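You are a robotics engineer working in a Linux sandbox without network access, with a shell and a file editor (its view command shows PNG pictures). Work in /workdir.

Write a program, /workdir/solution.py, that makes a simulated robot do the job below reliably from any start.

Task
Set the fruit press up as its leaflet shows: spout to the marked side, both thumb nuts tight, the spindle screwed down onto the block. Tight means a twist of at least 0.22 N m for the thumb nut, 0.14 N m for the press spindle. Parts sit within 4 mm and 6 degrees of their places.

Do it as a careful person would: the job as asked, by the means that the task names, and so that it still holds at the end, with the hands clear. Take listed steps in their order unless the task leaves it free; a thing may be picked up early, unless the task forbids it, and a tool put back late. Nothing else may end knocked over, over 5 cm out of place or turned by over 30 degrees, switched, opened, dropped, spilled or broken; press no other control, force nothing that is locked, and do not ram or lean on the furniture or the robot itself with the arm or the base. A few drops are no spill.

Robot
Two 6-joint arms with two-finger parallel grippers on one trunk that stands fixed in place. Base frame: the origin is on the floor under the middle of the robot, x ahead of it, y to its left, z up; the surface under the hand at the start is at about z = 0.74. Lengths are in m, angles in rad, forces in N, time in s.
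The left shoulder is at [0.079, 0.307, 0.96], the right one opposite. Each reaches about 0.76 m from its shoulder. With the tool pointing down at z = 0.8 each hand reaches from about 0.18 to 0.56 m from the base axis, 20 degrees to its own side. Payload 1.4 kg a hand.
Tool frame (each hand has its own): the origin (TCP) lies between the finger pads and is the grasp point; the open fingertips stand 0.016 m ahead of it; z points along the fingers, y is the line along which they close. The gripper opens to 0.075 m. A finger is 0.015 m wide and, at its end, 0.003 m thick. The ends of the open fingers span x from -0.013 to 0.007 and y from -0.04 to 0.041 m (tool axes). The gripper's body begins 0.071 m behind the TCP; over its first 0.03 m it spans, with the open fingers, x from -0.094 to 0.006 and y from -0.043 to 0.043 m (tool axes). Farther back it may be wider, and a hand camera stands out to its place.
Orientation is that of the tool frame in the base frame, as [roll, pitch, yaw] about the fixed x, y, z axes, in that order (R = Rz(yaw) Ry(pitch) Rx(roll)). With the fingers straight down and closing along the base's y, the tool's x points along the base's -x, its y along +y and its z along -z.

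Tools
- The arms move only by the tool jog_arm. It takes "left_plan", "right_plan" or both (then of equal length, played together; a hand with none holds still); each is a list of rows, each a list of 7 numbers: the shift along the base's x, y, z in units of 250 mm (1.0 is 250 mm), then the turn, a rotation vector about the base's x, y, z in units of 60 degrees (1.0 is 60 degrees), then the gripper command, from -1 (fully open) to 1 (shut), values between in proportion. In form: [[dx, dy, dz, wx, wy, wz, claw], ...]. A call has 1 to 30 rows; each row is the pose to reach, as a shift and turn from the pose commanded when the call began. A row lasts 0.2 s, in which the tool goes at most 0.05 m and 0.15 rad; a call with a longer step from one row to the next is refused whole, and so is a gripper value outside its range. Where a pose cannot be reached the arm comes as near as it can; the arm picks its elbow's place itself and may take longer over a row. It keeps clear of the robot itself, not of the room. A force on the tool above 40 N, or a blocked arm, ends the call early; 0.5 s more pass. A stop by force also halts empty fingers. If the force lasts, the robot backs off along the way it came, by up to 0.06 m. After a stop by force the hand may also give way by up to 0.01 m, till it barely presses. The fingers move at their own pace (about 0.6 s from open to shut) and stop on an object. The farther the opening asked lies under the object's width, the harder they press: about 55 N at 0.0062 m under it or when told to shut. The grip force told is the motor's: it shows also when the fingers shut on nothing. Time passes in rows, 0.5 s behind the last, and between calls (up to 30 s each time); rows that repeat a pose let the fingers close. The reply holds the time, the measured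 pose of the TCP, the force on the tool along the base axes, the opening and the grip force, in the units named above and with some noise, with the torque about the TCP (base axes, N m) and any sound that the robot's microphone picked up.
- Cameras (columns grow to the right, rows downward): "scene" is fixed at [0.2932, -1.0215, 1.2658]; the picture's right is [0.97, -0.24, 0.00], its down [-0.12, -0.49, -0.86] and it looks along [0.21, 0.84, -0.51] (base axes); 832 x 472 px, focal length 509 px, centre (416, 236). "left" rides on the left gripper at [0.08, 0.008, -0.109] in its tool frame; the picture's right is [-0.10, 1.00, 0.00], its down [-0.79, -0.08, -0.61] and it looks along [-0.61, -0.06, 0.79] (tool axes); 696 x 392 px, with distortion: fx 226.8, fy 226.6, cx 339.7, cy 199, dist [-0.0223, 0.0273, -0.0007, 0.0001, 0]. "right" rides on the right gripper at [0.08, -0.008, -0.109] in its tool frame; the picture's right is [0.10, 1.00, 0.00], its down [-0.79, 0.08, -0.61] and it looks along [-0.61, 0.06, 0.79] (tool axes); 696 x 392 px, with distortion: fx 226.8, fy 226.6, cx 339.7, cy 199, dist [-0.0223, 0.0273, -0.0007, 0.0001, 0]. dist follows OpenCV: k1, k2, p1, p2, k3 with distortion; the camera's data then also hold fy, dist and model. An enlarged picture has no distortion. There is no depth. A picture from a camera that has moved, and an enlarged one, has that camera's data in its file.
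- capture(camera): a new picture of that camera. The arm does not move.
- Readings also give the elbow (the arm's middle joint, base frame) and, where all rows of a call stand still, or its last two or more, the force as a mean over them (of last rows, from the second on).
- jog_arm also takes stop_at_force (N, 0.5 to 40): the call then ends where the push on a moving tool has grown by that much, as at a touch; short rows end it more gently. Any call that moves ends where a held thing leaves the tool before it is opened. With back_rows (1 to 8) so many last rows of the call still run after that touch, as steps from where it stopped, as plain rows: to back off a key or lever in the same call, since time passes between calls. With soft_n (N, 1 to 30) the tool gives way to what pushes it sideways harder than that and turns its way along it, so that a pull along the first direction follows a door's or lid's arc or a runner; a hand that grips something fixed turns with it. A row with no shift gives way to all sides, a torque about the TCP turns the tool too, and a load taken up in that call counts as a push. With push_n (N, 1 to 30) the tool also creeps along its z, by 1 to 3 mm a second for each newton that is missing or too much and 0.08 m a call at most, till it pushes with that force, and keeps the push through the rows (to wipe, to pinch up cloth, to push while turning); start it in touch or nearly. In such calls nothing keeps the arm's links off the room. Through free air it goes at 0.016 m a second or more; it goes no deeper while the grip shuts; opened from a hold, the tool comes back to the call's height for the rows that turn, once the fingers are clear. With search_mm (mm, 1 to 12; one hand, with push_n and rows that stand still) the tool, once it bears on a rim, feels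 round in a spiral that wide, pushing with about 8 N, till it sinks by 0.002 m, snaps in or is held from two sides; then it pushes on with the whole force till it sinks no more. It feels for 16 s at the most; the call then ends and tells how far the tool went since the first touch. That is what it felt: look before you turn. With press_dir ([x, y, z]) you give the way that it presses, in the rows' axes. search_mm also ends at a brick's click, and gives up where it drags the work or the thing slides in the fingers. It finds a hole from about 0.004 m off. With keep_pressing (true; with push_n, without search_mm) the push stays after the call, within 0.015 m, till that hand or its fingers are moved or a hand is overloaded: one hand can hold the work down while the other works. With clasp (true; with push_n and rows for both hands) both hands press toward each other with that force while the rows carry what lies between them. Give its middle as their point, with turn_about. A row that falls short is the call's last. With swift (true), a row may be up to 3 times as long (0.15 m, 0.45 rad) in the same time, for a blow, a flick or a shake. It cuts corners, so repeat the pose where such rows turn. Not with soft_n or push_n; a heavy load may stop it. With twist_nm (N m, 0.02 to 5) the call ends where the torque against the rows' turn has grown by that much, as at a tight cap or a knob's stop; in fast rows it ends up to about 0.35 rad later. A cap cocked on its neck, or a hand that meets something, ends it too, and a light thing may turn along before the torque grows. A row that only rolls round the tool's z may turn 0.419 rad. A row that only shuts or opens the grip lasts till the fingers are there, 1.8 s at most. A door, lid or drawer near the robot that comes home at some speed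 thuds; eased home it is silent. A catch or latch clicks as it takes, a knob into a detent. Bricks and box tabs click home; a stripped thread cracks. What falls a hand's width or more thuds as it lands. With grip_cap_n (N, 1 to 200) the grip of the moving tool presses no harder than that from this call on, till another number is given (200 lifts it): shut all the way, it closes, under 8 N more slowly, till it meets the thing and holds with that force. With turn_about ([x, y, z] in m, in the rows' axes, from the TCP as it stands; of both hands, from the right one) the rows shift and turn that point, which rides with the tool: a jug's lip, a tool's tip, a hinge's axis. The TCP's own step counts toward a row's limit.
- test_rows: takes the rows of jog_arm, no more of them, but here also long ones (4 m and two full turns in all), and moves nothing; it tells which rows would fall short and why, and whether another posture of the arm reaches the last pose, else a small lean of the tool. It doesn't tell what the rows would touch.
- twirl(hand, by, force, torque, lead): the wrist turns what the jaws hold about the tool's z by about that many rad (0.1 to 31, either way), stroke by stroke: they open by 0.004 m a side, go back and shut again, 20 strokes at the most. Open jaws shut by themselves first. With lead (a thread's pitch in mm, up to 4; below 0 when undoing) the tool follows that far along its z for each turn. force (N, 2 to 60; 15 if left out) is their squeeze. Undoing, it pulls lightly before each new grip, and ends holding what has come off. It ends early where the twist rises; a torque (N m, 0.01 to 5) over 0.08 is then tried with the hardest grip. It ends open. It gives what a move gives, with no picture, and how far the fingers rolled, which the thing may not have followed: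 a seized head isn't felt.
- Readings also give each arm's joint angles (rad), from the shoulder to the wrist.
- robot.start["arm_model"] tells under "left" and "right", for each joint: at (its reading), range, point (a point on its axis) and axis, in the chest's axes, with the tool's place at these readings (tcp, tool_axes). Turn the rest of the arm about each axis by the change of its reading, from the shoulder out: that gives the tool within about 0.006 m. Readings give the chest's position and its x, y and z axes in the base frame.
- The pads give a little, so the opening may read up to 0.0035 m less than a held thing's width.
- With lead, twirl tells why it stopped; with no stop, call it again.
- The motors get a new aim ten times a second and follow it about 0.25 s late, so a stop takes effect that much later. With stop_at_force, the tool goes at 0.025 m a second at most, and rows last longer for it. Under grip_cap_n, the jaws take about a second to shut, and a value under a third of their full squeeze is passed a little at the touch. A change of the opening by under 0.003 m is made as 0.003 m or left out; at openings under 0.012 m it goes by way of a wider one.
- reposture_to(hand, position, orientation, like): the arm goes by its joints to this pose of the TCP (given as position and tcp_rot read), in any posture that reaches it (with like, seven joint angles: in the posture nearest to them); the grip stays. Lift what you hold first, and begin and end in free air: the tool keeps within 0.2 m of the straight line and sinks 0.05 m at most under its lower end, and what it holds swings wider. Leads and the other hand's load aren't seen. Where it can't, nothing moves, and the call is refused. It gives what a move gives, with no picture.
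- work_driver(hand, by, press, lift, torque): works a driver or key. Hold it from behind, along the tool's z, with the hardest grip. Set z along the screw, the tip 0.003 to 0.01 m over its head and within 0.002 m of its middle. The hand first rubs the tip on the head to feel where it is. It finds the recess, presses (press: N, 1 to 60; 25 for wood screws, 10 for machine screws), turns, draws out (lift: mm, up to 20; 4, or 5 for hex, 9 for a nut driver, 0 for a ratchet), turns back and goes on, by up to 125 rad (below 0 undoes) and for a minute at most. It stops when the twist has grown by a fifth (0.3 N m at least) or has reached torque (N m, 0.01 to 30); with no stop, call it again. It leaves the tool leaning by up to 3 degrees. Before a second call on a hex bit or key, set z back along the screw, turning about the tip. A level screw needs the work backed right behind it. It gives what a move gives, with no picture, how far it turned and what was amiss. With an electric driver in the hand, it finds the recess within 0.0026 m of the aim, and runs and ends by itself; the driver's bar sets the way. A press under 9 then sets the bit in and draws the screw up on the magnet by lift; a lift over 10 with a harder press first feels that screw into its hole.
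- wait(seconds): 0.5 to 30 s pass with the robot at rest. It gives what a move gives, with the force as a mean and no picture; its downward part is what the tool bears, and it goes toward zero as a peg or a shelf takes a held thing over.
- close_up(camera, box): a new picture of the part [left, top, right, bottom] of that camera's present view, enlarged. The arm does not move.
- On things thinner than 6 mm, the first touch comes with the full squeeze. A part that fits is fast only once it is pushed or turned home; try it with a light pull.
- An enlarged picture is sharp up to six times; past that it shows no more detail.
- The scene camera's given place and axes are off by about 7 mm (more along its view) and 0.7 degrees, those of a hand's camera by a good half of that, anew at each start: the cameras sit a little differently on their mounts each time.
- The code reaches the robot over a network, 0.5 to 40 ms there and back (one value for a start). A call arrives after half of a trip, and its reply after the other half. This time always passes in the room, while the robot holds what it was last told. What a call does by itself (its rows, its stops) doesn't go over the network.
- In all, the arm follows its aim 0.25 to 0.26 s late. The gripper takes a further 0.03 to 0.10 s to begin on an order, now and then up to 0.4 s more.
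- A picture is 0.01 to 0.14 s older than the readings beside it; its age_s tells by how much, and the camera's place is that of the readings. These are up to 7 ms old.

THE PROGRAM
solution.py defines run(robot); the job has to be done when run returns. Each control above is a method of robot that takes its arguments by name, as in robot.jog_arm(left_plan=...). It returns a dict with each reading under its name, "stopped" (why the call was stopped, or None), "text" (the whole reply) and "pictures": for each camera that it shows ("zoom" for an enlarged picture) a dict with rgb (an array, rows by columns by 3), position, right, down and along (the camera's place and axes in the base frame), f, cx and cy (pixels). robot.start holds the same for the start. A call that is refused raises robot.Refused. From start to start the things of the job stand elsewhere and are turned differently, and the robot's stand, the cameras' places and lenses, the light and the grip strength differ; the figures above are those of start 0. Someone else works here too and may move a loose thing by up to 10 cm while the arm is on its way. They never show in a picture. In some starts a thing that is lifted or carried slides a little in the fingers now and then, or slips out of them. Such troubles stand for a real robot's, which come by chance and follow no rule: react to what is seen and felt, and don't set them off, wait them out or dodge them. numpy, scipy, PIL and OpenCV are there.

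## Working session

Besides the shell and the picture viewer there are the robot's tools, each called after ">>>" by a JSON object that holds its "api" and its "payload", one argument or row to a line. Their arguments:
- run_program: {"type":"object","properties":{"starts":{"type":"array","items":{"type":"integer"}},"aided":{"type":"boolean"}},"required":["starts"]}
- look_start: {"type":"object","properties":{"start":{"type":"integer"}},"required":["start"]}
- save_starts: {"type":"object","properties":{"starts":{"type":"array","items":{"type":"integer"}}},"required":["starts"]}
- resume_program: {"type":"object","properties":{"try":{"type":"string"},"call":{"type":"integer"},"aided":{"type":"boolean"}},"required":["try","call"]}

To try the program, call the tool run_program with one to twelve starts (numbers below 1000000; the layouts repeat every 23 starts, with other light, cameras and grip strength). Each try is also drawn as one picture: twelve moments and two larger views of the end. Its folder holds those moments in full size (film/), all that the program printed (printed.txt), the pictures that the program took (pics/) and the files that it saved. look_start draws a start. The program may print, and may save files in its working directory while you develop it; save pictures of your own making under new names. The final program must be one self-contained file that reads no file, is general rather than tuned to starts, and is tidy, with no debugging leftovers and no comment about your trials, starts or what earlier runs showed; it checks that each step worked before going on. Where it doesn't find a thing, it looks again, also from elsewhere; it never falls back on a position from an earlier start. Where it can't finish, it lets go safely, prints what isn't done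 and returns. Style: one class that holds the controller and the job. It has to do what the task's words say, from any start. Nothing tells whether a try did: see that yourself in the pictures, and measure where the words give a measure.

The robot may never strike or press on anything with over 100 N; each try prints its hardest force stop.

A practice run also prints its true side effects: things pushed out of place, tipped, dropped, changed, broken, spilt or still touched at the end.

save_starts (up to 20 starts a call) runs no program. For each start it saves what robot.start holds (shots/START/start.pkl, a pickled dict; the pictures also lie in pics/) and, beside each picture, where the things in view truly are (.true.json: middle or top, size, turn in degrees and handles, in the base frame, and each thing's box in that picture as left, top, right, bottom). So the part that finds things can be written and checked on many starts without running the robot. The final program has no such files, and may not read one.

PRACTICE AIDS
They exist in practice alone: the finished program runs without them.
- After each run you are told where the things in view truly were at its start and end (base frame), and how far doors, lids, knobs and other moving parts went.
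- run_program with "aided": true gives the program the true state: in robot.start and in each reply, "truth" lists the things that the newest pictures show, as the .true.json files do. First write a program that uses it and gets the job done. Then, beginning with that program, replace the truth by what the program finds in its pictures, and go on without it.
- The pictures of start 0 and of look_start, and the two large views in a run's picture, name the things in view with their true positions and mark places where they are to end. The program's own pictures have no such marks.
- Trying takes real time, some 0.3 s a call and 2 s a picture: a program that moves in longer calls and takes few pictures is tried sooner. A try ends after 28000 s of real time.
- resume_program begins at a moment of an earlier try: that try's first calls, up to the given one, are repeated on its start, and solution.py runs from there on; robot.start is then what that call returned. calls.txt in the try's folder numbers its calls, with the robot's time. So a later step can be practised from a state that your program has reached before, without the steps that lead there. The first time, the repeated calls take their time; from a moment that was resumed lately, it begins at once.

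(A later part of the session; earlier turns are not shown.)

```bash
cd /workdir; ls -la . src dev runs; cat src/a_geometry.py src/b_parts.py
```

```text
.:
total 44
drwxr-xr-x  8 agent agent 4096 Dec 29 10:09 .
drwxr-xr-x 22 root  root  4096 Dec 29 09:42 ..
drwxr-xr-x  2 agent agent 4096 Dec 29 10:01 dev
drwxr-xr-x  2 agent agent 4096 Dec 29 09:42 pics
drwxr-xr-x  6 agent agent 4096 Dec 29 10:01 runs
drwxr-xr-x 22 agent agent 4096 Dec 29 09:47 shots
-rw-r--r--  1 agent agent 6043 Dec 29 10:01 solution.py
drwxr-xr-x  2 agent agent 4096 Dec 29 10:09 src
drwxr-xr-x  3 agent agent 4096 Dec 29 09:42 start0

dev:
total 52
drwxr-xr-x 2 agent agent 4096 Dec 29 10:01 .
drwxr-xr-x 8 agent agent 4096 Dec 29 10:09 ..
-rw-r--r-- 1 agent agent 1099 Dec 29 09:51 e1.py
-rw-r--r-- 1 agent agent 1413 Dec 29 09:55 e2.py
-rw-r--r-- 1 agent agent 1458 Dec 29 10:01 e3.py
-rw-r--r-- 1 agent agent  928 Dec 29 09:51 kin.py
-rw-r--r-- 1 agent agent  610 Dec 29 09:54 mont.py
-rw-r--r-- 1 agent agent  500 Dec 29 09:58 rlog.py
-rw-r--r-- 1 agent agent 3385 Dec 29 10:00 shapes0.py
-rw-r--r-- 1 agent agent 7855 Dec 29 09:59 vis.py
-rw-r--r-- 1 agent agent 4585 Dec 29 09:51 xlib.py

runs:
total 24
drwxr-xr-x 6 agent agent 4096 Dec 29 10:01 .
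drwxr-xr-x 8 agent agent 4096 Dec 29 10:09 ..
drwxr-xr-x 4 agent agent 4096 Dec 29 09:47 002_start0
drwxr-xr-x 4 agent agent 4096 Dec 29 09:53 003_start0
drwxr-xr-x 4 agent agent 4096 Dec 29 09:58 004_start0
drwxr-xr-x 4 agent agent 4096 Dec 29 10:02 005_start0

src:
total 40
drwxr-xr-x 2 agent agent 4096 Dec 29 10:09 .
drwxr-xr-x 8 agent agent 4096 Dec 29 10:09 ..
-rw-r--r-- 1 agent agent 8770 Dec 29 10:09 a_geometry.py
-rw-r--r-- 1 agent agent  604 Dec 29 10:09 b_parts.py
-rw-r--r-- 1 agent agent 4155 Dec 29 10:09 c_arm.py
-rw-r--r-- 1 agent agent 6092 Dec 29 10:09 d_vision.py
"""Sets the fruit press up: pan, basket, plate, block, beam, thumb nuts, spindle.

The hand cameras find each part by matching its outline. The press frame serves as the
reference that corrects the arms' readings. One hand works while the other one watches.
Poses are 4 x 4 matrices in the base frame; a part's origin is the middle of its foot.
"""
import cv2
import numpy as np
from numpy.linalg import inv, norm
from scipy.optimize import least_squares
from scipy.sparse.csgraph import dijkstra
from scipy.spatial import ConvexHull
from scipy.spatial.transform import Rotation

PI = np.pi
EYE = np.eye(4)
TABLE_Z = 0.74
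SIDE = {"left": 1, "right": -1}
OTHER = {"left": "right", "right": "left"}


# Poses. All of these also take stacks of poses.

def shift(x=0.0, y=0.0, z=0.0):
    offsets = np.stack(np.broadcast_arrays(x, y, z), -1)
    pose = np.zeros(offsets.shape[:-1] + (4, 4)) + EYE
    pose[..., :3, 3] = offsets
    return pose


def turn(axis, angle):
    i, j = {"x": (1, 2), "y": (2, 0), "z": (0, 1)}[axis]
    pose = np.zeros(np.shape(angle) + (4, 4)) + EYE
    pose[..., i, i] = pose[..., j, j] = np.cos(angle)
    pose[..., j, i] = np.sin(angle)
    pose[..., i, j] = -np.sin(angle)
    return pose


def rigid(rotation, position):
    pose = shift(*np.moveaxis(np.asarray(position, float), -1, 0))
    pose[..., :3, :3] = rotation
    return pose


def apply(pose, points):
    return np.atleast_2d(points) @ np.swapaxes(pose[..., :3, :3], -1, -2) + pose[..., None, :3, 3]


def nudge(pose, delta):
    """The pose shifted by delta[:3] and turned about its own origin by delta[3:]."""
    spin = Rotation.from_rotvec(delta[..., 3:]).as_matrix()
    return rigid(spin @ pose[..., :3, :3], pose[..., :3, 3] + delta[..., :3])


def gap(start, end):
    """The nudge that leads from start to end."""
    spin = end[..., :3, :3] @ np.swapaxes(start[..., :3, :3], -1, -2)
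    return np.concatenate([(end - start)[..., :3, 3], Rotation.from_matrix(spin).as_rotvec()], -1)


def blend(start, end, count):
    return nudge(start, np.linspace(0, 1, count)[:, None] * gap(start, end))


def yaw_of(pose):
    return np.arctan2(pose[1, 0], pose[0, 0])


def lean_of(pose):
    return np.arccos(np.clip(pose[2, 2], -1, 1))


def wrap(angle, period=2 * PI):
    return (angle + period / 2) % period - period / 2


def unit(vectors):
    return vectors / (norm(vectors, axis=-1, keepdims=True) + 1e-12)


def carried(covariance, lever):
    """The covariance of a pose, told for a point at this lever from its origin."""
    jacobian = np.eye(6)
    jacobian[:3, 3:] = np.cross(np.eye(3), lever).T
    return jacobian @ covariance @ jacobian.T


def spread(across, up, lean, yaw):
    return np.diag(np.square([across, across, up, lean, lean, yaw]))


# Shapes: edges that a camera can match, and solids that block a hand or a view.

def ring(radius, z, count, place=EYE, arc=(0, 2 * PI), lobes=0.0):
    angles = arc[0] + (arc[1] - arc[0]) * (np.arange(count)[:, None] + [0.5, 0.501]) / count
    radii = radius + lobes * np.cos(8 * angles)
    pairs = apply(place, np.stack([radii * np.cos(angles), radii * np.sin(angles), 0 * angles + z], -1))
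    return [("edge", pairs[:, 0], unit(pairs[:, 1] - pairs[:, 0]))]


def line(start, end, count, place=EYE):
    start, end = apply(place, [start, end])
    points = start + (np.arange(count)[:, None] + 0.5) / count * (end - start)
    return [("edge", points, np.tile(unit(end - start), (count, 1)))]


def tube(radius, low, high, count=0, place=EYE, bore=-1.0):
    """A cylinder along z, with count points on each of its two outlines."""
    return [("tube", inv(place), radius, low, high, bore, count)]


def hull(corners):
    corners = np.array(corners, float)
    mesh = ConvexHull(corners)
    return [("hull", np.unique(mesh.equations.round(7), axis=0), corners[mesh.simplices])]


def box(low, high, counts=None):
    spans = np.array([low, high], float).T
    corners = [(x, y, z) for x in spans[0] for y in spans[1] for z in spans[2]]
    parts = hull(corners)
    for axis, count in enumerate(counts or ()):
        for corner in corners:
            if count and corner[axis] == low[axis]:
                inset = np.eye(3)[axis] * 0.003
                parts += line(corner + inset, np.where(inset > 0, high, corner) - inset, count)
    return parts


def skin(solid):
    """Balls (x, y, z, radius) that stand for a solid when it is checked for clearance."""
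    if solid[0] == "hull":
        sides = [(triangle[i - 1], triangle[i]) for triangle in solid[2] for i in range(3)]
        points = np.vstack([np.linspace(a, b, int(norm(b - a) / 0.012) + 2) for a, b in sides])
        points = np.vstack([solid[2].reshape(-1, 3), points])
        points = points[np.unique((points / 0.011).round(), axis=0, return_index=True)[1]]
        points = np.unique(np.vstack([solid[2].reshape(-1, 3), points]), axis=0)
        return np.c_[points, np.zeros(len(points))]
    _, local, radius, low, high, _, _ = solid
    if high - low > 2.2 * radius:
        heights = np.linspace(low + radius, high - radius, int((high - low) / radius) + 1)
        return np.c_[apply(inv(local), np.outer(heights, [0, 0, 1])), 0 * heights + radius]
    heights = np.linspace(low, high, int((high - low) / 0.03) + 2)
    points = np.vstack([ring(radius, z, int(radius * 450) + 4, inv(local))[0][1] for z in heights])
    return np.c_[points, np.zeros(len(points))]


def shape(parts):
    edges = [part for part in parts if part[0] == "edge"] or [("edge", np.zeros((0, 3)), np.zeros((0, 3)))]
    solids = [part for part in parts if part[0] != "edge"]
    points = np.vstack([edge[1] for edge in edges])
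    balls = np.vstack([skin(solid) for solid in solids]) if solids else np.c_[points, 0 * points[:, 0]]
    middle = (balls[:, :3].min(0) + balls[:, :3].max(0)) / 2
    return dict(points=points, tangents=np.vstack([edge[2] for edge in edges]), solids=solids, balls=balls,
                middle=middle, radius=(norm(balls[:, :3] - middle, axis=1) + balls[:, 3]).max())


def distance(form, points):
    """How far points (in the shape's axes) are from the shape; below zero inside it."""
    result = np.full(len(points), np.inf)
    for solid in form["solids"]:
        if solid[0] == "hull":
            away = (points @ solid[1][:, :3].T + solid[1][:, 3]).max(1)
        else:
            _, local, radius, low, high, bore, _ = solid
            x, y, z = apply(local, points).T
            sides = np.array([np.maximum(np.hypot(x, y) - radius, bore - np.hypot(x, y)),
                              np.maximum(low - z, z - high)])
            away = np.hypot(*np.maximum(sides, 0)) + np.minimum(sides.max(0), 0)
        result = np.minimum(result, away)
    return result


def hidden(form, eye, points, pad):
    """Which points (in the shape's axes) the shape, grown by pad, hides from the eye."""
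    result = np.zeros(len(points), bool)
    for solid in form["solids"]:
        if solid[0] == "hull":
            outside = points @ solid[1][:, :3].T + solid[1][:, 3] - pad
            rate = (eye - points) @ solid[1][:, :3].T + 1e-12
            enter = np.where(rate < 0, -outside / rate, 0).max(1)
            leave = np.where(rate > 0, -outside / rate, 1).min(1)
            result |= np.maximum(enter, 0) < np.minimum(leave, 1)
        else:
            _, local, radius, low, high, bore, _ = solid
            start = apply(local, points)
            ray = apply(local, eye) - start + 1e-12
            ends = np.clip((np.array([[low - pad], [high + pad]]) - start[:, 2]) / ray[:, 2], 0, 1)
            enter, leave = ends.min(0), ends.max(0)
            nearest = -(start[:, :2] * ray[:, :2]).sum(1) / (ray[:, :2] ** 2).sum(1)
            steps = np.array([np.clip(nearest, enter, leave), enter, leave])
            off_axis = norm(start[:, :2] + steps[..., None] * ray[:, :2], axis=2)
            result |= (enter < leave) & (off_axis[0] < radius + pad) & (off_axis[1:].max(0) > bore - pad)
    return result


def contours(form, eye):
    """Points and tangents of the shape's edges, with the outlines of its cylinders for this eye."""
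    points, tangents = [form["points"]], [form["tangents"]]
    for solid in form["solids"]:
        if solid[0] == "tube" and solid[6]:
            _, local, radius, low, high, _, count = solid
            x, y, _ = apply(local, eye)[0]
            angles = np.arctan2(y, x) + np.repeat([-1, 1], count) * np.arccos(radius / max(np.hypot(x, y), radius))
            heights = np.tile(low + (high - low) * (np.arange(count) + 0.5) / count, 2)
            points.append(apply(inv(local), np.c_[radius * np.cos(angles), radius * np.sin(angles), heights]))
            tangents.append(np.tile(local[2, :3], (2 * count, 1)))
    return np.vstack(points), np.vstack(tangents)


# The parts of the press. The frame's x runs through its posts; the spout's side is -y.

POST_X, POST_TOP, STUD_TOP, BASE_TOP = 0.088, 0.152, 0.187, 0.02
BEAM_TOP = 0.02
BAR_Z = 0.087
BAR = shift(z=BAR_Z) @ turn("y", PI / 2)


def frame_shape():
    parts = box((-0.1112, -0.079, 0), (0.1112, 0.079, BASE_TOP), (30, 24, 2))
    for post in shift(x=np.array([-POST_X, POST_X])):
        parts += (tube(0.008, BASE_TOP, POST_TOP, 20, post) + ring(0.008, BASE_TOP, 12, post)
                  + ring(0.008, POST_TOP, 12, post) + tube(0.0045, POST_TOP, STUD_TOP - 0.002, 10, post))
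    return shape(parts)
```

```bash
cd /workdir; cat src/c_arm.py src/d_vision.py
```

```text
# The arm. Joints: base, shoulder, elbow, wrist pitch, wrist swing, roll.

LINKS = (("z", (0.02, 0, 0)), ("y", (0, 0, 0.264)), ("y", (-0.06, 0, 0.245)),
         ("y", (0, 0, 0.074)), ("x", (0, 0, 0)), ("z", (0.044, 0, 0.1663)))
LOWEST = np.array([-2.5, -1.536, 0.48, -1.536, -1.45, -2.059])
HIGHEST = np.array([2.5, 2.059, 3.054, 1.536, 1.45, 2.059])
FULL_GAPE = 0.075
PINCH = np.array([-0.001, 0, 0.009])


def finger(side):
    tip = [(0.006, 0, 0.016), (-0.004, 0, 0.016), (0.006, 0.0035, 0.016), (-0.004, 0.003, 0.016)]
    knee = [(0.007, 0, -0.0145), (-0.034, 0, -0.0145), (0.007, 0.0074, -0.0145), (-0.034, 0.007, -0.0145)]
    root = [(0.007, 0.003, -0.066), (0.007, 0.027, -0.066), (0.007, 0.022, -0.05), (-0.094, 0, -0.066),
            (-0.094, 0.018, -0.066), (-0.094, 0, -0.046), (-0.094, 0.018, -0.046), (-0.045, 0.027, -0.066)]
    return shape(hull(np.multiply(tip + knee, [1, side, 1])) + hull(np.multiply(knee + root, [1, side, 1])))


def fingertips():
    """The outlines of the open fingers as the hand's camera sees them."""
    strokes = [((0.006, 0.0035, 0.015), (0.007, 0.00735, -0.0145), 20),
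               ((0.007, 0.00735, -0.0145), (0.007, 0.0133, -0.03), 12),
               ((-0.0025, 0, 0.015), (-0.0209, 0, -0.005), 16),
               ((0.006, 0.0007, 0.016), (0.006, 0.0023, 0.016), 4)]
    return shape([edge for side in (-1, 1) for start, end, count in strokes
                  for edge in line(start, end, count, np.diag([1, side, 1, 1]) @ shift(y=FULL_GAPE / 2))])


ACROSS = turn("y", PI / 2)
FINGERS = {side: finger(side) for side in (-1, 1)}
FINGERTIPS = fingertips()
ARM_SHAPES = {
    2: shape(tube(0.035, 0.02, 0.27, place=shift(x=-0.06))),
    3: shape(tube(0.036, -0.04, 0.06) + tube(0.038, -0.115, -0.02, place=shift(z=0.07) @ ACROSS)),
    6: shape(box((-0.094, -0.043, -0.086), (0.006, 0.043, -0.06)) + tube(0.03, -0.2, -0.075, place=shift(x=-0.044))
             + tube(0.018, -0.125, -0.075, place=shift(x=-0.086))
             + tube(0.008, -0.02, 0.08, place=shift(z=-0.116) @ ACROSS)),
}
CAMERA_SHAPE = shape(box((-0.015, -0.014, -0.026), (0.015, 0.014, 0.001)))
TRUNK = shape(box((-0.08, -0.46, 0.8), (0.183, 0.46, 0.868)) + tube(0.035, 0.8, 1.6, place=shift(x=-0.02)))


def links(hand, joints):
    """The frames of the six joints and of the tool."""
    pose, frames = shift(0.06, 0.3 * SIDE[hand], 0.96), []
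    for index, (axis, reach) in enumerate(LINKS):
        frames.append(pose @ turn(axis, joints[..., index]))
        pose = frames[-1] @ shift(*reach)
    return frames + [pose]


def solve(hand, tool):
    """The joint angles for a tool pose; the elbow comes out straight where it is out of reach."""
    wrist = apply(tool, -np.array(LINKS[5][1]))[..., 0, :] - [0.06, 0.3 * SIDE[hand], 0.96]
    base = np.arctan2(wrist[..., 1], wrist[..., 0])
    axes = turn("z", -base) @ tool
    pitch = np.arctan2(axes[..., 0, 2], axes[..., 2, 2]) % (2 * PI)
    out = np.hypot(wrist[..., 0], wrist[..., 1]) - 0.02 - 0.074 * np.sin(pitch)
    up = wrist[..., 2] - 0.074 * np.cos(pitch)
    upper, fore = 0.264, np.hypot(0.06, 0.245)
    bend = np.arccos(np.clip((out ** 2 + up ** 2 - upper ** 2 - fore ** 2) / (2 * upper * fore), -1, 1))
    shoulder = np.arctan2(out, up) - np.arctan2(fore * np.sin(bend), upper + fore * np.cos(bend))
    elbow = bend + np.arctan2(0.06, 0.245)
    return np.stack([base, shoulder, elbow, pitch - shoulder - elbow, -np.arcsin(np.clip(axes[..., 1, 2], -1, 1)),
                     np.arctan2(axes[..., 1, 0], axes[..., 1, 1])], -1)


def slack(joints):
    return np.minimum(joints - LOWEST, HIGHEST - joints).min(-1)


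def levers(frames):
    """The lever of the hand's weight about each joint."""
    weight = apply(frames[5], (0, 0, 0.04))[..., 0, :]
    return np.stack([-np.cross(frame[..., :3, "xyz".index(axis)], weight - frame[..., :3, 3])[..., 2]
                     for frame, (axis, _) in zip(frames, LINKS)], -1)


def pinch(point, heading, tilt):
    """The tool pose that pinches a point, jaws level, the fingers tilted toward the heading."""
    return shift(*point) @ turn("z", heading) @ turn("y", PI - np.asarray(tilt)) @ shift(*-PINCH)


# Matching a shape's edges to a picture.

def features(rgb):
    """Brightness and two colour differences, on a log scale so that the light matters little."""
    red, green, blue = cv2.split(np.log(cv2.GaussianBlur(rgb.astype(np.float32), (0, 0), 0.8) + 25))
    return np.dstack([(red + green + blue) / 3, 1.5 * (red - green), 1.3 * ((red + green) / 2 - blue)])


def project(picture, points):
    local = apply(inv(picture["pose"]), points)
    return local[..., :2] / np.maximum(local[..., 2:], 1e-3) * picture["f"] + picture["centre"]


def sample(image, pixels):
    return cv2.remap(image, pixels.astype(np.float32), None, cv2.INTER_LINEAR, borderMode=cv2.BORDER_REPLICATE)


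def in_view(picture, pixels):
    return ((pixels > 3) & (pixels < np.array(picture["rgb"].shape[1::-1]) - 4)).all(-1)


def blocked(bodies, eye, points, pad=0.001):
    result = np.zeros(len(points), bool)
    rays = unit(points - eye)
    for form, pose in bodies:
        middle = apply(pose, form["middle"])[0] - eye
        near = np.flatnonzero(middle @ middle - np.maximum(rays @ middle, 0) ** 2 < (form["radius"] + 0.005) ** 2)
        if len(near):
            local = inv(pose)
            result[near] |= hidden(form, apply(local, eye)[0], apply(local, points[near]), pad)
    return result


def outline(picture, form, pose, bodies):
    """The edge points of a shape that the picture shows: places, pixels and normals."""
    eye = picture["pose"][:3, 3]
    points, tangents = contours(form, apply(inv(pose), eye)[0])
    points, tangents = apply(pose, points), tangents @ pose[:3, :3].T
    pixels = project(picture, points)
    seen = in_view(picture, pixels) & (abs((tangents * unit(points - eye)).sum(1)) < 0.985)
    seen[seen] = ~(blocked([(form, pose)], eye, points[seen], -0.0004) | blocked(bodies, eye, points[seen]))
    along = unit(project(picture, points[seen] + 1e-4 * tangents[seen]) - pixels[seen])
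    return points[seen], pixels[seen], along[:, ::-1] * [-1, 1]


def crossings(picture, pixels, normals, reach):
    """Where edges cross each normal within reach (pixels), and how clear they are (0 to 1)."""
    track = pixels[:, None] + np.arange(-reach - 2, reach + 3)[:, None] * normals[:, None]
    sideways = (normals[:, ::-1] * [1.5, -1.5])[:, None]
    profile = sum(sample(picture["features"], track + k * sideways) for k in (-1, 0, 1))
    slope = norm(profile[:, 2:] - profile[:, :-2], axis=2) / 6
    before, here, after = slope[:, :-2], slope[:, 1:-1], slope[:, 2:]
    peak = (here > before) & (here >= after)
    places = np.arange(-reach, reach + 1) + peak * 0.5 * (before - after) / np.minimum(before - 2 * here + after, -1e-9)
    return places, peak * here ** 2 / (here ** 2 + 0.04 ** 2)


def edge_tensor(picture, blur):
    image = cv2.GaussianBlur(picture["features"], (0, 0), blur)
    across, down = (cv2.Sobel(image, -1, dx, 1 - dx) * max(1, blur) / 8 for dx in (1, 0))
    tensor = np.dstack([(across * across).sum(2), (across * down).sum(2), (down * down).sum(2)])
    total = tensor[..., :1] + tensor[..., 2:]
    return tensor / np.sqrt((total + 1e-9) * (total + 0.04 ** 2))


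def slide(picture, form, pose, bodies, reach):
    """Shifts a pose across the view, by up to reach (m), to where its outline lies on edges best."""
    points, pixels, normals = outline(picture, form, pose, bodies)
    if len(points) < 12:
        return pose
    scale = picture["f"] / apply(inv(picture["pose"]), points)[:, 2].mean()
    stride = max(1.0, reach * scale / 22)
    steps = np.arange(-22, 23) * stride
    steps = np.stack(np.meshgrid(steps, steps), -1).reshape(-1, 2)
    steps = steps[norm(steps, axis=1) <= reach * scale + 1]
    some = slice(None, None, len(points) // 250 + 1)
    tensor = sample(edge_tensor(picture, 0.7 * stride), pixels[some, None] + steps)
    x, y = normals[some].T[..., None]
    match = np.square(tensor[..., 0] * x * x + 2 * tensor[..., 1] * x * y + tensor[..., 2] * y * y).mean(0)
    best = steps[np.argmax(match * (1 - 0.1 * (norm(steps, axis=1) / (reach * scale + 1)) ** 2))]
    eye, middle = picture["pose"][:3, 3], points.mean(0)
    moved = middle + picture["pose"][:3, :2] @ best / scale
    return shift(*(eye + unit(moved - eye) * norm(middle - eye) - middle)) @ pose


def match(pictures, form, guess, doubt, bodies=(), reach=0.0, widths=(9, 6, 4, 3, 2, 2)):
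    """Fits a shape's pose to the edges in pictures, given a guess and its covariance.

    Gives the pose, its covariance and the share of its outline that lies on edges.
    """
    pose = slide(pictures[0], form, guess, bodies, reach) if reach else guess
    prior = inv(doubt)
    for width in widths:
        rows = []
        for picture in pictures:
            points, pixels, normals = outline(picture, form, pose, bodies)
            if len(points):
                local = apply(inv(picture["pose"]), points)
                slope = np.c_[normals, -(normals * local[:, :2]).sum(1) / local[:, 2]] * picture["f"] / local[:, 2:]
                slope = slope @ picture["pose"][:3, :3].T
                rows.append((np.c_[slope, np.cross(points - pose[:3, 3], slope)],
                             *crossings(picture, pixels, normals, width + 2)))
        if sum(len(row[0]) for row in rows) < 20:
            return guess, doubt, 0.0
        jacobian, places, strengths = (np.vstack(column) for column in zip(*rows))
        step, pull = np.zeros(6), prior @ gap(pose, guess)
        for sigma in width / np.array([2, 2.5, 3]):
            misses = places - (jacobian @ step)[:, None]
            weights = strengths * np.exp(-0.5 * (misses / sigma) ** 2)
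            weights /= (weights.sum(1, keepdims=True) + 0.15) * 9 * sigma ** 2
            information = jacobian.T @ (jacobian * weights.sum(1, keepdims=True)) + prior
            step = np.linalg.solve(information, jacobian.T @ (weights * places).sum(1) + pull)
        pose = nudge(pose, step)
    tolerance = np.maximum(1.0, 0.0003 * norm(jacobian[:, :3], axis=1, keepdims=True))
    return pose, inv(information), (strengths * np.exp(-0.5 * (misses / tolerance) ** 2)).max(1).mean()
```

```bash
cd /workdir; cat dev/xlib.py dev/shapes0.py dev/rlog.py dev/mont.py; wc dev/vis.py
```

```text
import numpy as np, cv2, pickle, time
from scipy.spatial.transform import Rotation as Rot
np.set_printoptions(precision=4,suppress=True,linewidth=170)
def rv(v): return cv2.Rodrigues(np.asarray(v,float))[0]
def lg(R): return Rot.from_matrix(R).as_rotvec()
def Rz(a): c,s=np.cos(a),np.sin(a); return np.array([[c,-s,0],[s,c,0],[0,0,1.]])
def Ry(a): c,s=np.cos(a),np.sin(a); return np.array([[c,0,s],[0,1.,0],[-s,0,c]])
def Rx(a): c,s=np.cos(a),np.sin(a); return np.array([[1.,0,0],[0,c,-s],[0,s,c]])
def T(R=np.eye(3),p=(0,0,0)):
    M=np.eye(4); M[:3,:3]=R; M[:3,3]=p; return M
inv=np.linalg.inv
def pose(r,h): return T(Rot.from_euler('xyz',r[h+'_tcp_rot']).as_matrix(), r[h+'_position'])
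SIDE={'left':1,'right':-1}
LO=np.array([-2.58,-1.536,0.24,-1.536,-1.536,-2.059]); HI=np.array([2.58,2.059,3.054,1.536,1.536,2.059])
def chain(h,a):
    M=T(p=(0.06,0.3*SIDE[h],0.96)); out=[]
    for R,p in ((Rz(a[0]),(0.02,0,0)),(Ry(a[1]),(0,0,0.264)),(Ry(a[2]),(-0.06,0,0.245)),(Ry(a[3]),(0,0,0.074)),(Rx(a[4]),(0,0,0)),(Rz(a[5]),(0.044,0,0.1663))):
        M=M@T(R); out.append(M); M=M@T(p=p)
    return out+[M]
def fk(h,a): return chain(h,a)[-1]
def ik(h,M):
    R=M[:3,:3]; W=M[:3,3]-R@[0.044,0,0.1663]-[0.06,0.3*SIDE[h],0.96]
    a1=np.arctan2(W[1],W[0]); L=Rz(-a1)@R
    a5=-np.arcsin(np.clip(L[1,2],-1,1)); pitch=np.arctan2(L[0,2],L[2,2])%(2*np.pi); a6=np.arctan2(L[1,0],L[1,1])
    r=np.hypot(W[0],W[1])-0.02-0.074*np.sin(pitch); z=W[2]-0.074*np.cos(pitch)
    l1,l2=0.264,np.hypot(.06,.245); d=np.hypot(r,z)
    c=(d*d-l1*l1-l2*l2)/(2*l1*l2)
    if abs(c)>1: return None
    e=np.arccos(c); a2=np.arctan2(r,z)-np.arctan2(l2*np.sin(e),l1+l2*np.cos(e)); a3=e+np.arctan2(.06,.245)
    return np.array([a1,a2,a3,pitch-a2-a3,a5,a6])
def ok(a,m=0.05): return a is not None and np.all(a>LO+m) and np.all(a<HI-m)
def joints(r,h):
    q=np.array(r[h+'_joint angles'])[[0,1,3,4,5,6]]; q[4]-=np.pi/2
    if h=='left': q[[0,4,5]]*=-1
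    return q
DOWN=np.diag([-1.,1,-1])
CAM={h:T(np.array([[-0.0974*s,-0.787,-0.6092],[0.9953,-0.077*s,-0.0597*s],[0,-0.6122,0.7907]]),(0.0801,0.0079*s,-0.109)) for h,s in SIDE.items()}
def campose(c): return T(np.array([c['right'],c['down'],c['along']],float).T,c['position'])
class X:
    def __init__(s,robot):
        s.robot=robot; s.r=robot.start; s.log=[]; s.claw={'left':-1,'right':-1}; s.n=0
        s.cmd={h:pose(s.r,h) for h in SIDE}
    def call(s,name,tag=None,**k):
        t=time.time(); r=getattr(s.robot,name)(**k); s.n+=1
        if 'left_position' in r: s.r=r
        e={a:b for a,b in r.items() if a!='pictures'}; e['pictures']={c:{a:b for a,b in p.items() if a!='rgb'} for c,p in r.get('pictures',{}).items()}
        s.log.append(dict(n=s.n,name=name,tag=tag,args=k,r=e,real=time.time()-t,cmd={h:s.cmd[h].copy() for h in SIDE}))
        return r
    def save(s): pickle.dump(s.log,open('log.pkl','wb'))
    def play(s,h,poses,**k):
        for i in range(0,len(poses),30):
            c=s.cmd[h]; rows=[[*((P[:3,3]-c[:3,3])/.25),*(lg(P[:3,:3]@c[:3,:3].T)/(np.pi/3)),s.claw[h]] for P in poses[i:i+30]]
            s.cmd[h]=poses[i:i+30][-1]
            r=s.call('jog_arm',**{h+'_plan':[[float(v) for v in x] for x in rows]},**k)
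            if r['stopped']: print('STOP',r['stopped']); s.cmd[h]=pose(r,h); break
        return r
    def line(s,h,M,step=0.03,astep=0.1,hold=1,**k):
        c=s.cmd[h]; d=M[:3,3]-c[:3,3]; w=lg(M[:3,:3]@c[:3,:3].T)
        n=max(1,int(np.ceil(max(np.linalg.norm(d)/step,np.linalg.norm(w)/astep))))
        return s.play(h,[T(rv(w*i/n)@c[:3,:3],c[:3,3]+d*i/n) for i in range(1,n+1)]+[M]*hold,**k)
    def jmove(s,h,b,hold=2):
        a=ik(h,s.cmd[h]); n=1
        while True:
            P=[fk(h,a+(b-a)*i/n) for i in range(n+1)]
            if max(max(np.linalg.norm(p[:3,3]-q[:3,3])/.04,np.linalg.norm(lg(p[:3,:3]@q[:3,:3].T))/.13) for p,q in zip(P,P[1:]))<1: break
            n+=1
        return s.play(h,P[1:]+[P[-1]]*hold)
    def zoom(s,h,pt,rad,tag=None):
        C=pose(s.r,h)@CAM[h]; q=inv(C)@[*pt,1]; u=339.7+226.8*q[0]/q[2]; v=199+226.8*q[1]/q[2]; w=226.8*rad/q[2]
        b=[int(max(0,u-w*1.77)),int(max(0,v-w)),int(min(696,u+w*1.77)),int(min(392,v+w))]
        return s.call('close_up',tag=tag,camera=h,box=b)
def viewpose(h,target,dist,az,el,up=0.35,roll=0):
    # camera at dist from target, az: heading of view, el: downward angle; target seen 'up' rad above axis
    d=np.array([np.cos(az)*np.cos(el),np.sin(az)*np.cos(el),-np.sin(el)])
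    right=np.array([-np.sin(az),np.cos(az),0]); R=np.array([right,np.cross(d,right),d]).T@Rz(roll)@Rx(-up)
    return T(R,np.asarray(target)-d*dist)@inv(CAM[h])
from vis import *
FR=dict(a=.112,b=.08,h=.02,px=.088,pr=.008,ph=.155,sr=.005,sh=.187)
def frame(p):
    s=box((-p['a'],-p['b'],0),(p['a'],p['b'],p['h']),(30,24,3))
    for x in(-p['px'],p['px']):
        M=shift(x); s+=tube(p['pr'],p['h'],p['ph'],20,M=M)+tube(p['sr'],p['ph'],p['sh'],8,M=M)+ring(p['pr'],p['ph'],12,M)+ring(p['sr'],p['sh'],10,M)+ring(p['pr'],p['h'],12,M)
    return s
PAR={}
PAR['basket']=dict(ro=.0505,ri=.0435,h=.085,fz=.065,fr=.0435,hr=.052,z1=.011,z2=.02,z3=.06,z4=.069,rb=.0505)
def basket(p):
    s=tube(p['ro'],0,p['h'],0,p['ri'])+tube(p['ri'],0,p['fz'])+ring(p['ro'],p['h'],72)+ring(p['ri'],p['h'],72)+ring(p['fr'],p['fz'],40)+ring(p['rb'],0,50)
    for a,b in(('z1','z2'),('z3','z4')): s+=tube(p['hr'],p[a],p[b],3,p['ro'])+ring(p['hr'],p[a],50)+ring(p['hr'],p[b],50)
    return s
PAR['pan']=dict(ro=.066,ri=.063,h=.022,fz=.003,d0=.041,d1=.038,dz=.008,w=.0135,wi=.011,L=.098,sz=.022,s0=.008)
def pan(p):
    arc=(-np.pi/2+.22,1.5*np.pi-.22)
    s=tube(p['ro'],0,p['h'],4,p['ri'])+tube(p['ro'],0,p['fz'])+ring(p['ro'],p['h'],70,arc=arc)+ring(p['ri'],p['h'],70,arc=arc)+ring(p['ro'],0,60,arc=arc)+ring(p['ri'],p['fz'],40,arc=arc)+ring(p['d0'],p['fz'],40)+ring(p['d1'],p['dz'],50)+tube(p['d1'],0,p['dz'])
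    for k in(-1,1):
        for w in('w','wi'): s+=line((k*p[w],-.068,p['sz']),(k*p[w],-p['L']+.001,p['sz']),10)
        s+=line((k*p['w'],-.068,p['s0']),(k*p['w'],-p['L']+.001,p['s0']),8)+line((k*p['w'],-p['L'],p['s0']),(k*p['w'],-p['L'],p['sz']),5)+box((min(k*p['w'],k*p['wi']),-p['L'],p['s0']),(max(k*p['w'],k*p['wi']),-.065,p['sz']))
    return s+box((-p['w'],-p['L'],p['s0']),(p['w'],-.065,p['s0']+.002))
PAR['plate']=dict(r=.042,h=.012,c=.0013,kr=.012,kh=.028)
def plate(p): return tube(p['r'],0,p['h']-p['c'],3)+tube(p['r']-p['c'],0,p['h'])+ring(p['r'],p['h']-p['c'],70)+ring(p['r']-p['c'],p['h'],70)+ring(p['r'],0,60)+tube(p['kr'],p['h'],p['kh']-p['c'],5)+ring(p['kr'],p['h'],20)+ring(p['kr'],p['kh']-p['c'],20)+ring(p['kr']-p['c'],p['kh'],20)
PAR['block']=dict(r=.024,h=.031,c=.001,pr=.011,ph=.032,g=.016)
def block(p): return tube(p['r'],0,p['h']-p['c'],12)+ring(p['r'],p['h']-p['c'],50)+ring(p['r']-p['c'],p['h'],50)+ring(p['r'],0,50)+ring(p['pr'],p['ph'],40)+ring(p['r'],p['g'],30)
PAR['beam']=dict(a=.108,b=.018,h=.02,px=.088,hr=.006,fr=.013,fz=.022,br=.007)
def beam(p): return box((-p['a'],-p['b'],0),(p['a'],p['b'],p['h']),(40,10,5))+ring(p['hr'],p['h'],20,shift(p['px']))+ring(p['hr'],p['h'],20,shift(-p['px']))+ring(p['fr'],p['fz'],30)+ring(p['br'],p['fz'],20)
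PAR['nut']=dict(r=.016,lob=.0006,h=.022,z0=.008,cr=.01,hr=.0055)
def nut(p): return tube(p['r']*.96,p['z0'],p['h'])+tube(p['cr'],0,p['z0'],3)+ring(p['r'],p['h'],72,lobes=p['lob']*100)+ring(p['r'],p['z0'],72,lobes=p['lob']*100)+ring(p['cr'],0,30)+ring(p['hr'],p['h'],24)
PAR['rest']=dict(a=.075,b=.025,h=.042,hx=.045,hr=.0065)
def rest(p): return box((-p['a'],-p['b'],0),(p['a'],p['b'],p['h']),(40,14,12))+ring(p['hr'],p['h'],20,shift(p['hx']))
PAR['spindle']=dict(pr=.0045,pl=.028,tr=.006,z0=.076,hr=.0105,z1=.096,bz=.086,br=.006,bl=.029)
def spindle(p):
    B=T(Ry(np.pi/2),(0,0,p['bz']))
    return tube(p['pr'],0,p['pl'],12)+ring(p['pr'],0,12)+tube(p['tr'],p['pl'],p['z0'],20)+ring(p['tr'],p['pl'],12)+tube(p['hr'],p['z0'],p['z1'],8)+ring(p['hr'],p['z0'],24)+ring(p['hr'],p['z1'],24)+tube(p['br'],-p['bl'],p['bl'],30,M=B)+ring(p['br'],p['bl'],16,B)+ring(p['br'],-p['bl'],16,B)
import pickle,glob,json,cv2,numpy as np,os
def load(run):
    run=glob.glob(f'/workdir/runs/{run}*')[0]
    log=pickle.load(open(run+'/log.pkl','rb'))
    files=sorted(glob.glob(run+'/pics/*.png'),key=lambda f:int(os.path.basename(f).split('_')[0]))[3:]
    i=0; last=None
    for l in log:
        if 'left_position' in l['r']: last=l['r']
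        l['read']=last
        for c,p in l['r']['pictures'].items():
            p['file']=files[i]; i+=1; l['pic']=p
    assert i==len(files)
    return log
import sys,cv2,numpy as np
def mont(ims,cols,out,scale=1):
    ims=[cv2.imread(i) if isinstance(i,str) else i for i in ims]
    ims=[cv2.resize(i,None,fx=scale,fy=scale,interpolation=cv2.INTER_AREA if scale<1 else cv2.INTER_CUBIC) if scale!=1 else i for i in ims]
    H=max(i.shape[0] for i in ims);W=max(i.shape[1] for i in ims); rows=-(-len(ims)//cols)
    M=np.zeros((H*rows,W*cols,3),np.uint8)
    for k,i in enumerate(ims): M[k//cols*H:k//cols*H+i.shape[0],k%cols*W:k%cols*W+i.shape[1]]=i
    cv2.imwrite(out,M)
if __name__=='__main__': mont(sys.argv[3:],int(sys.argv[1]),'/tmp/m.png',float(sys.argv[2]))
 130  358 7855 dev/vis.py
```

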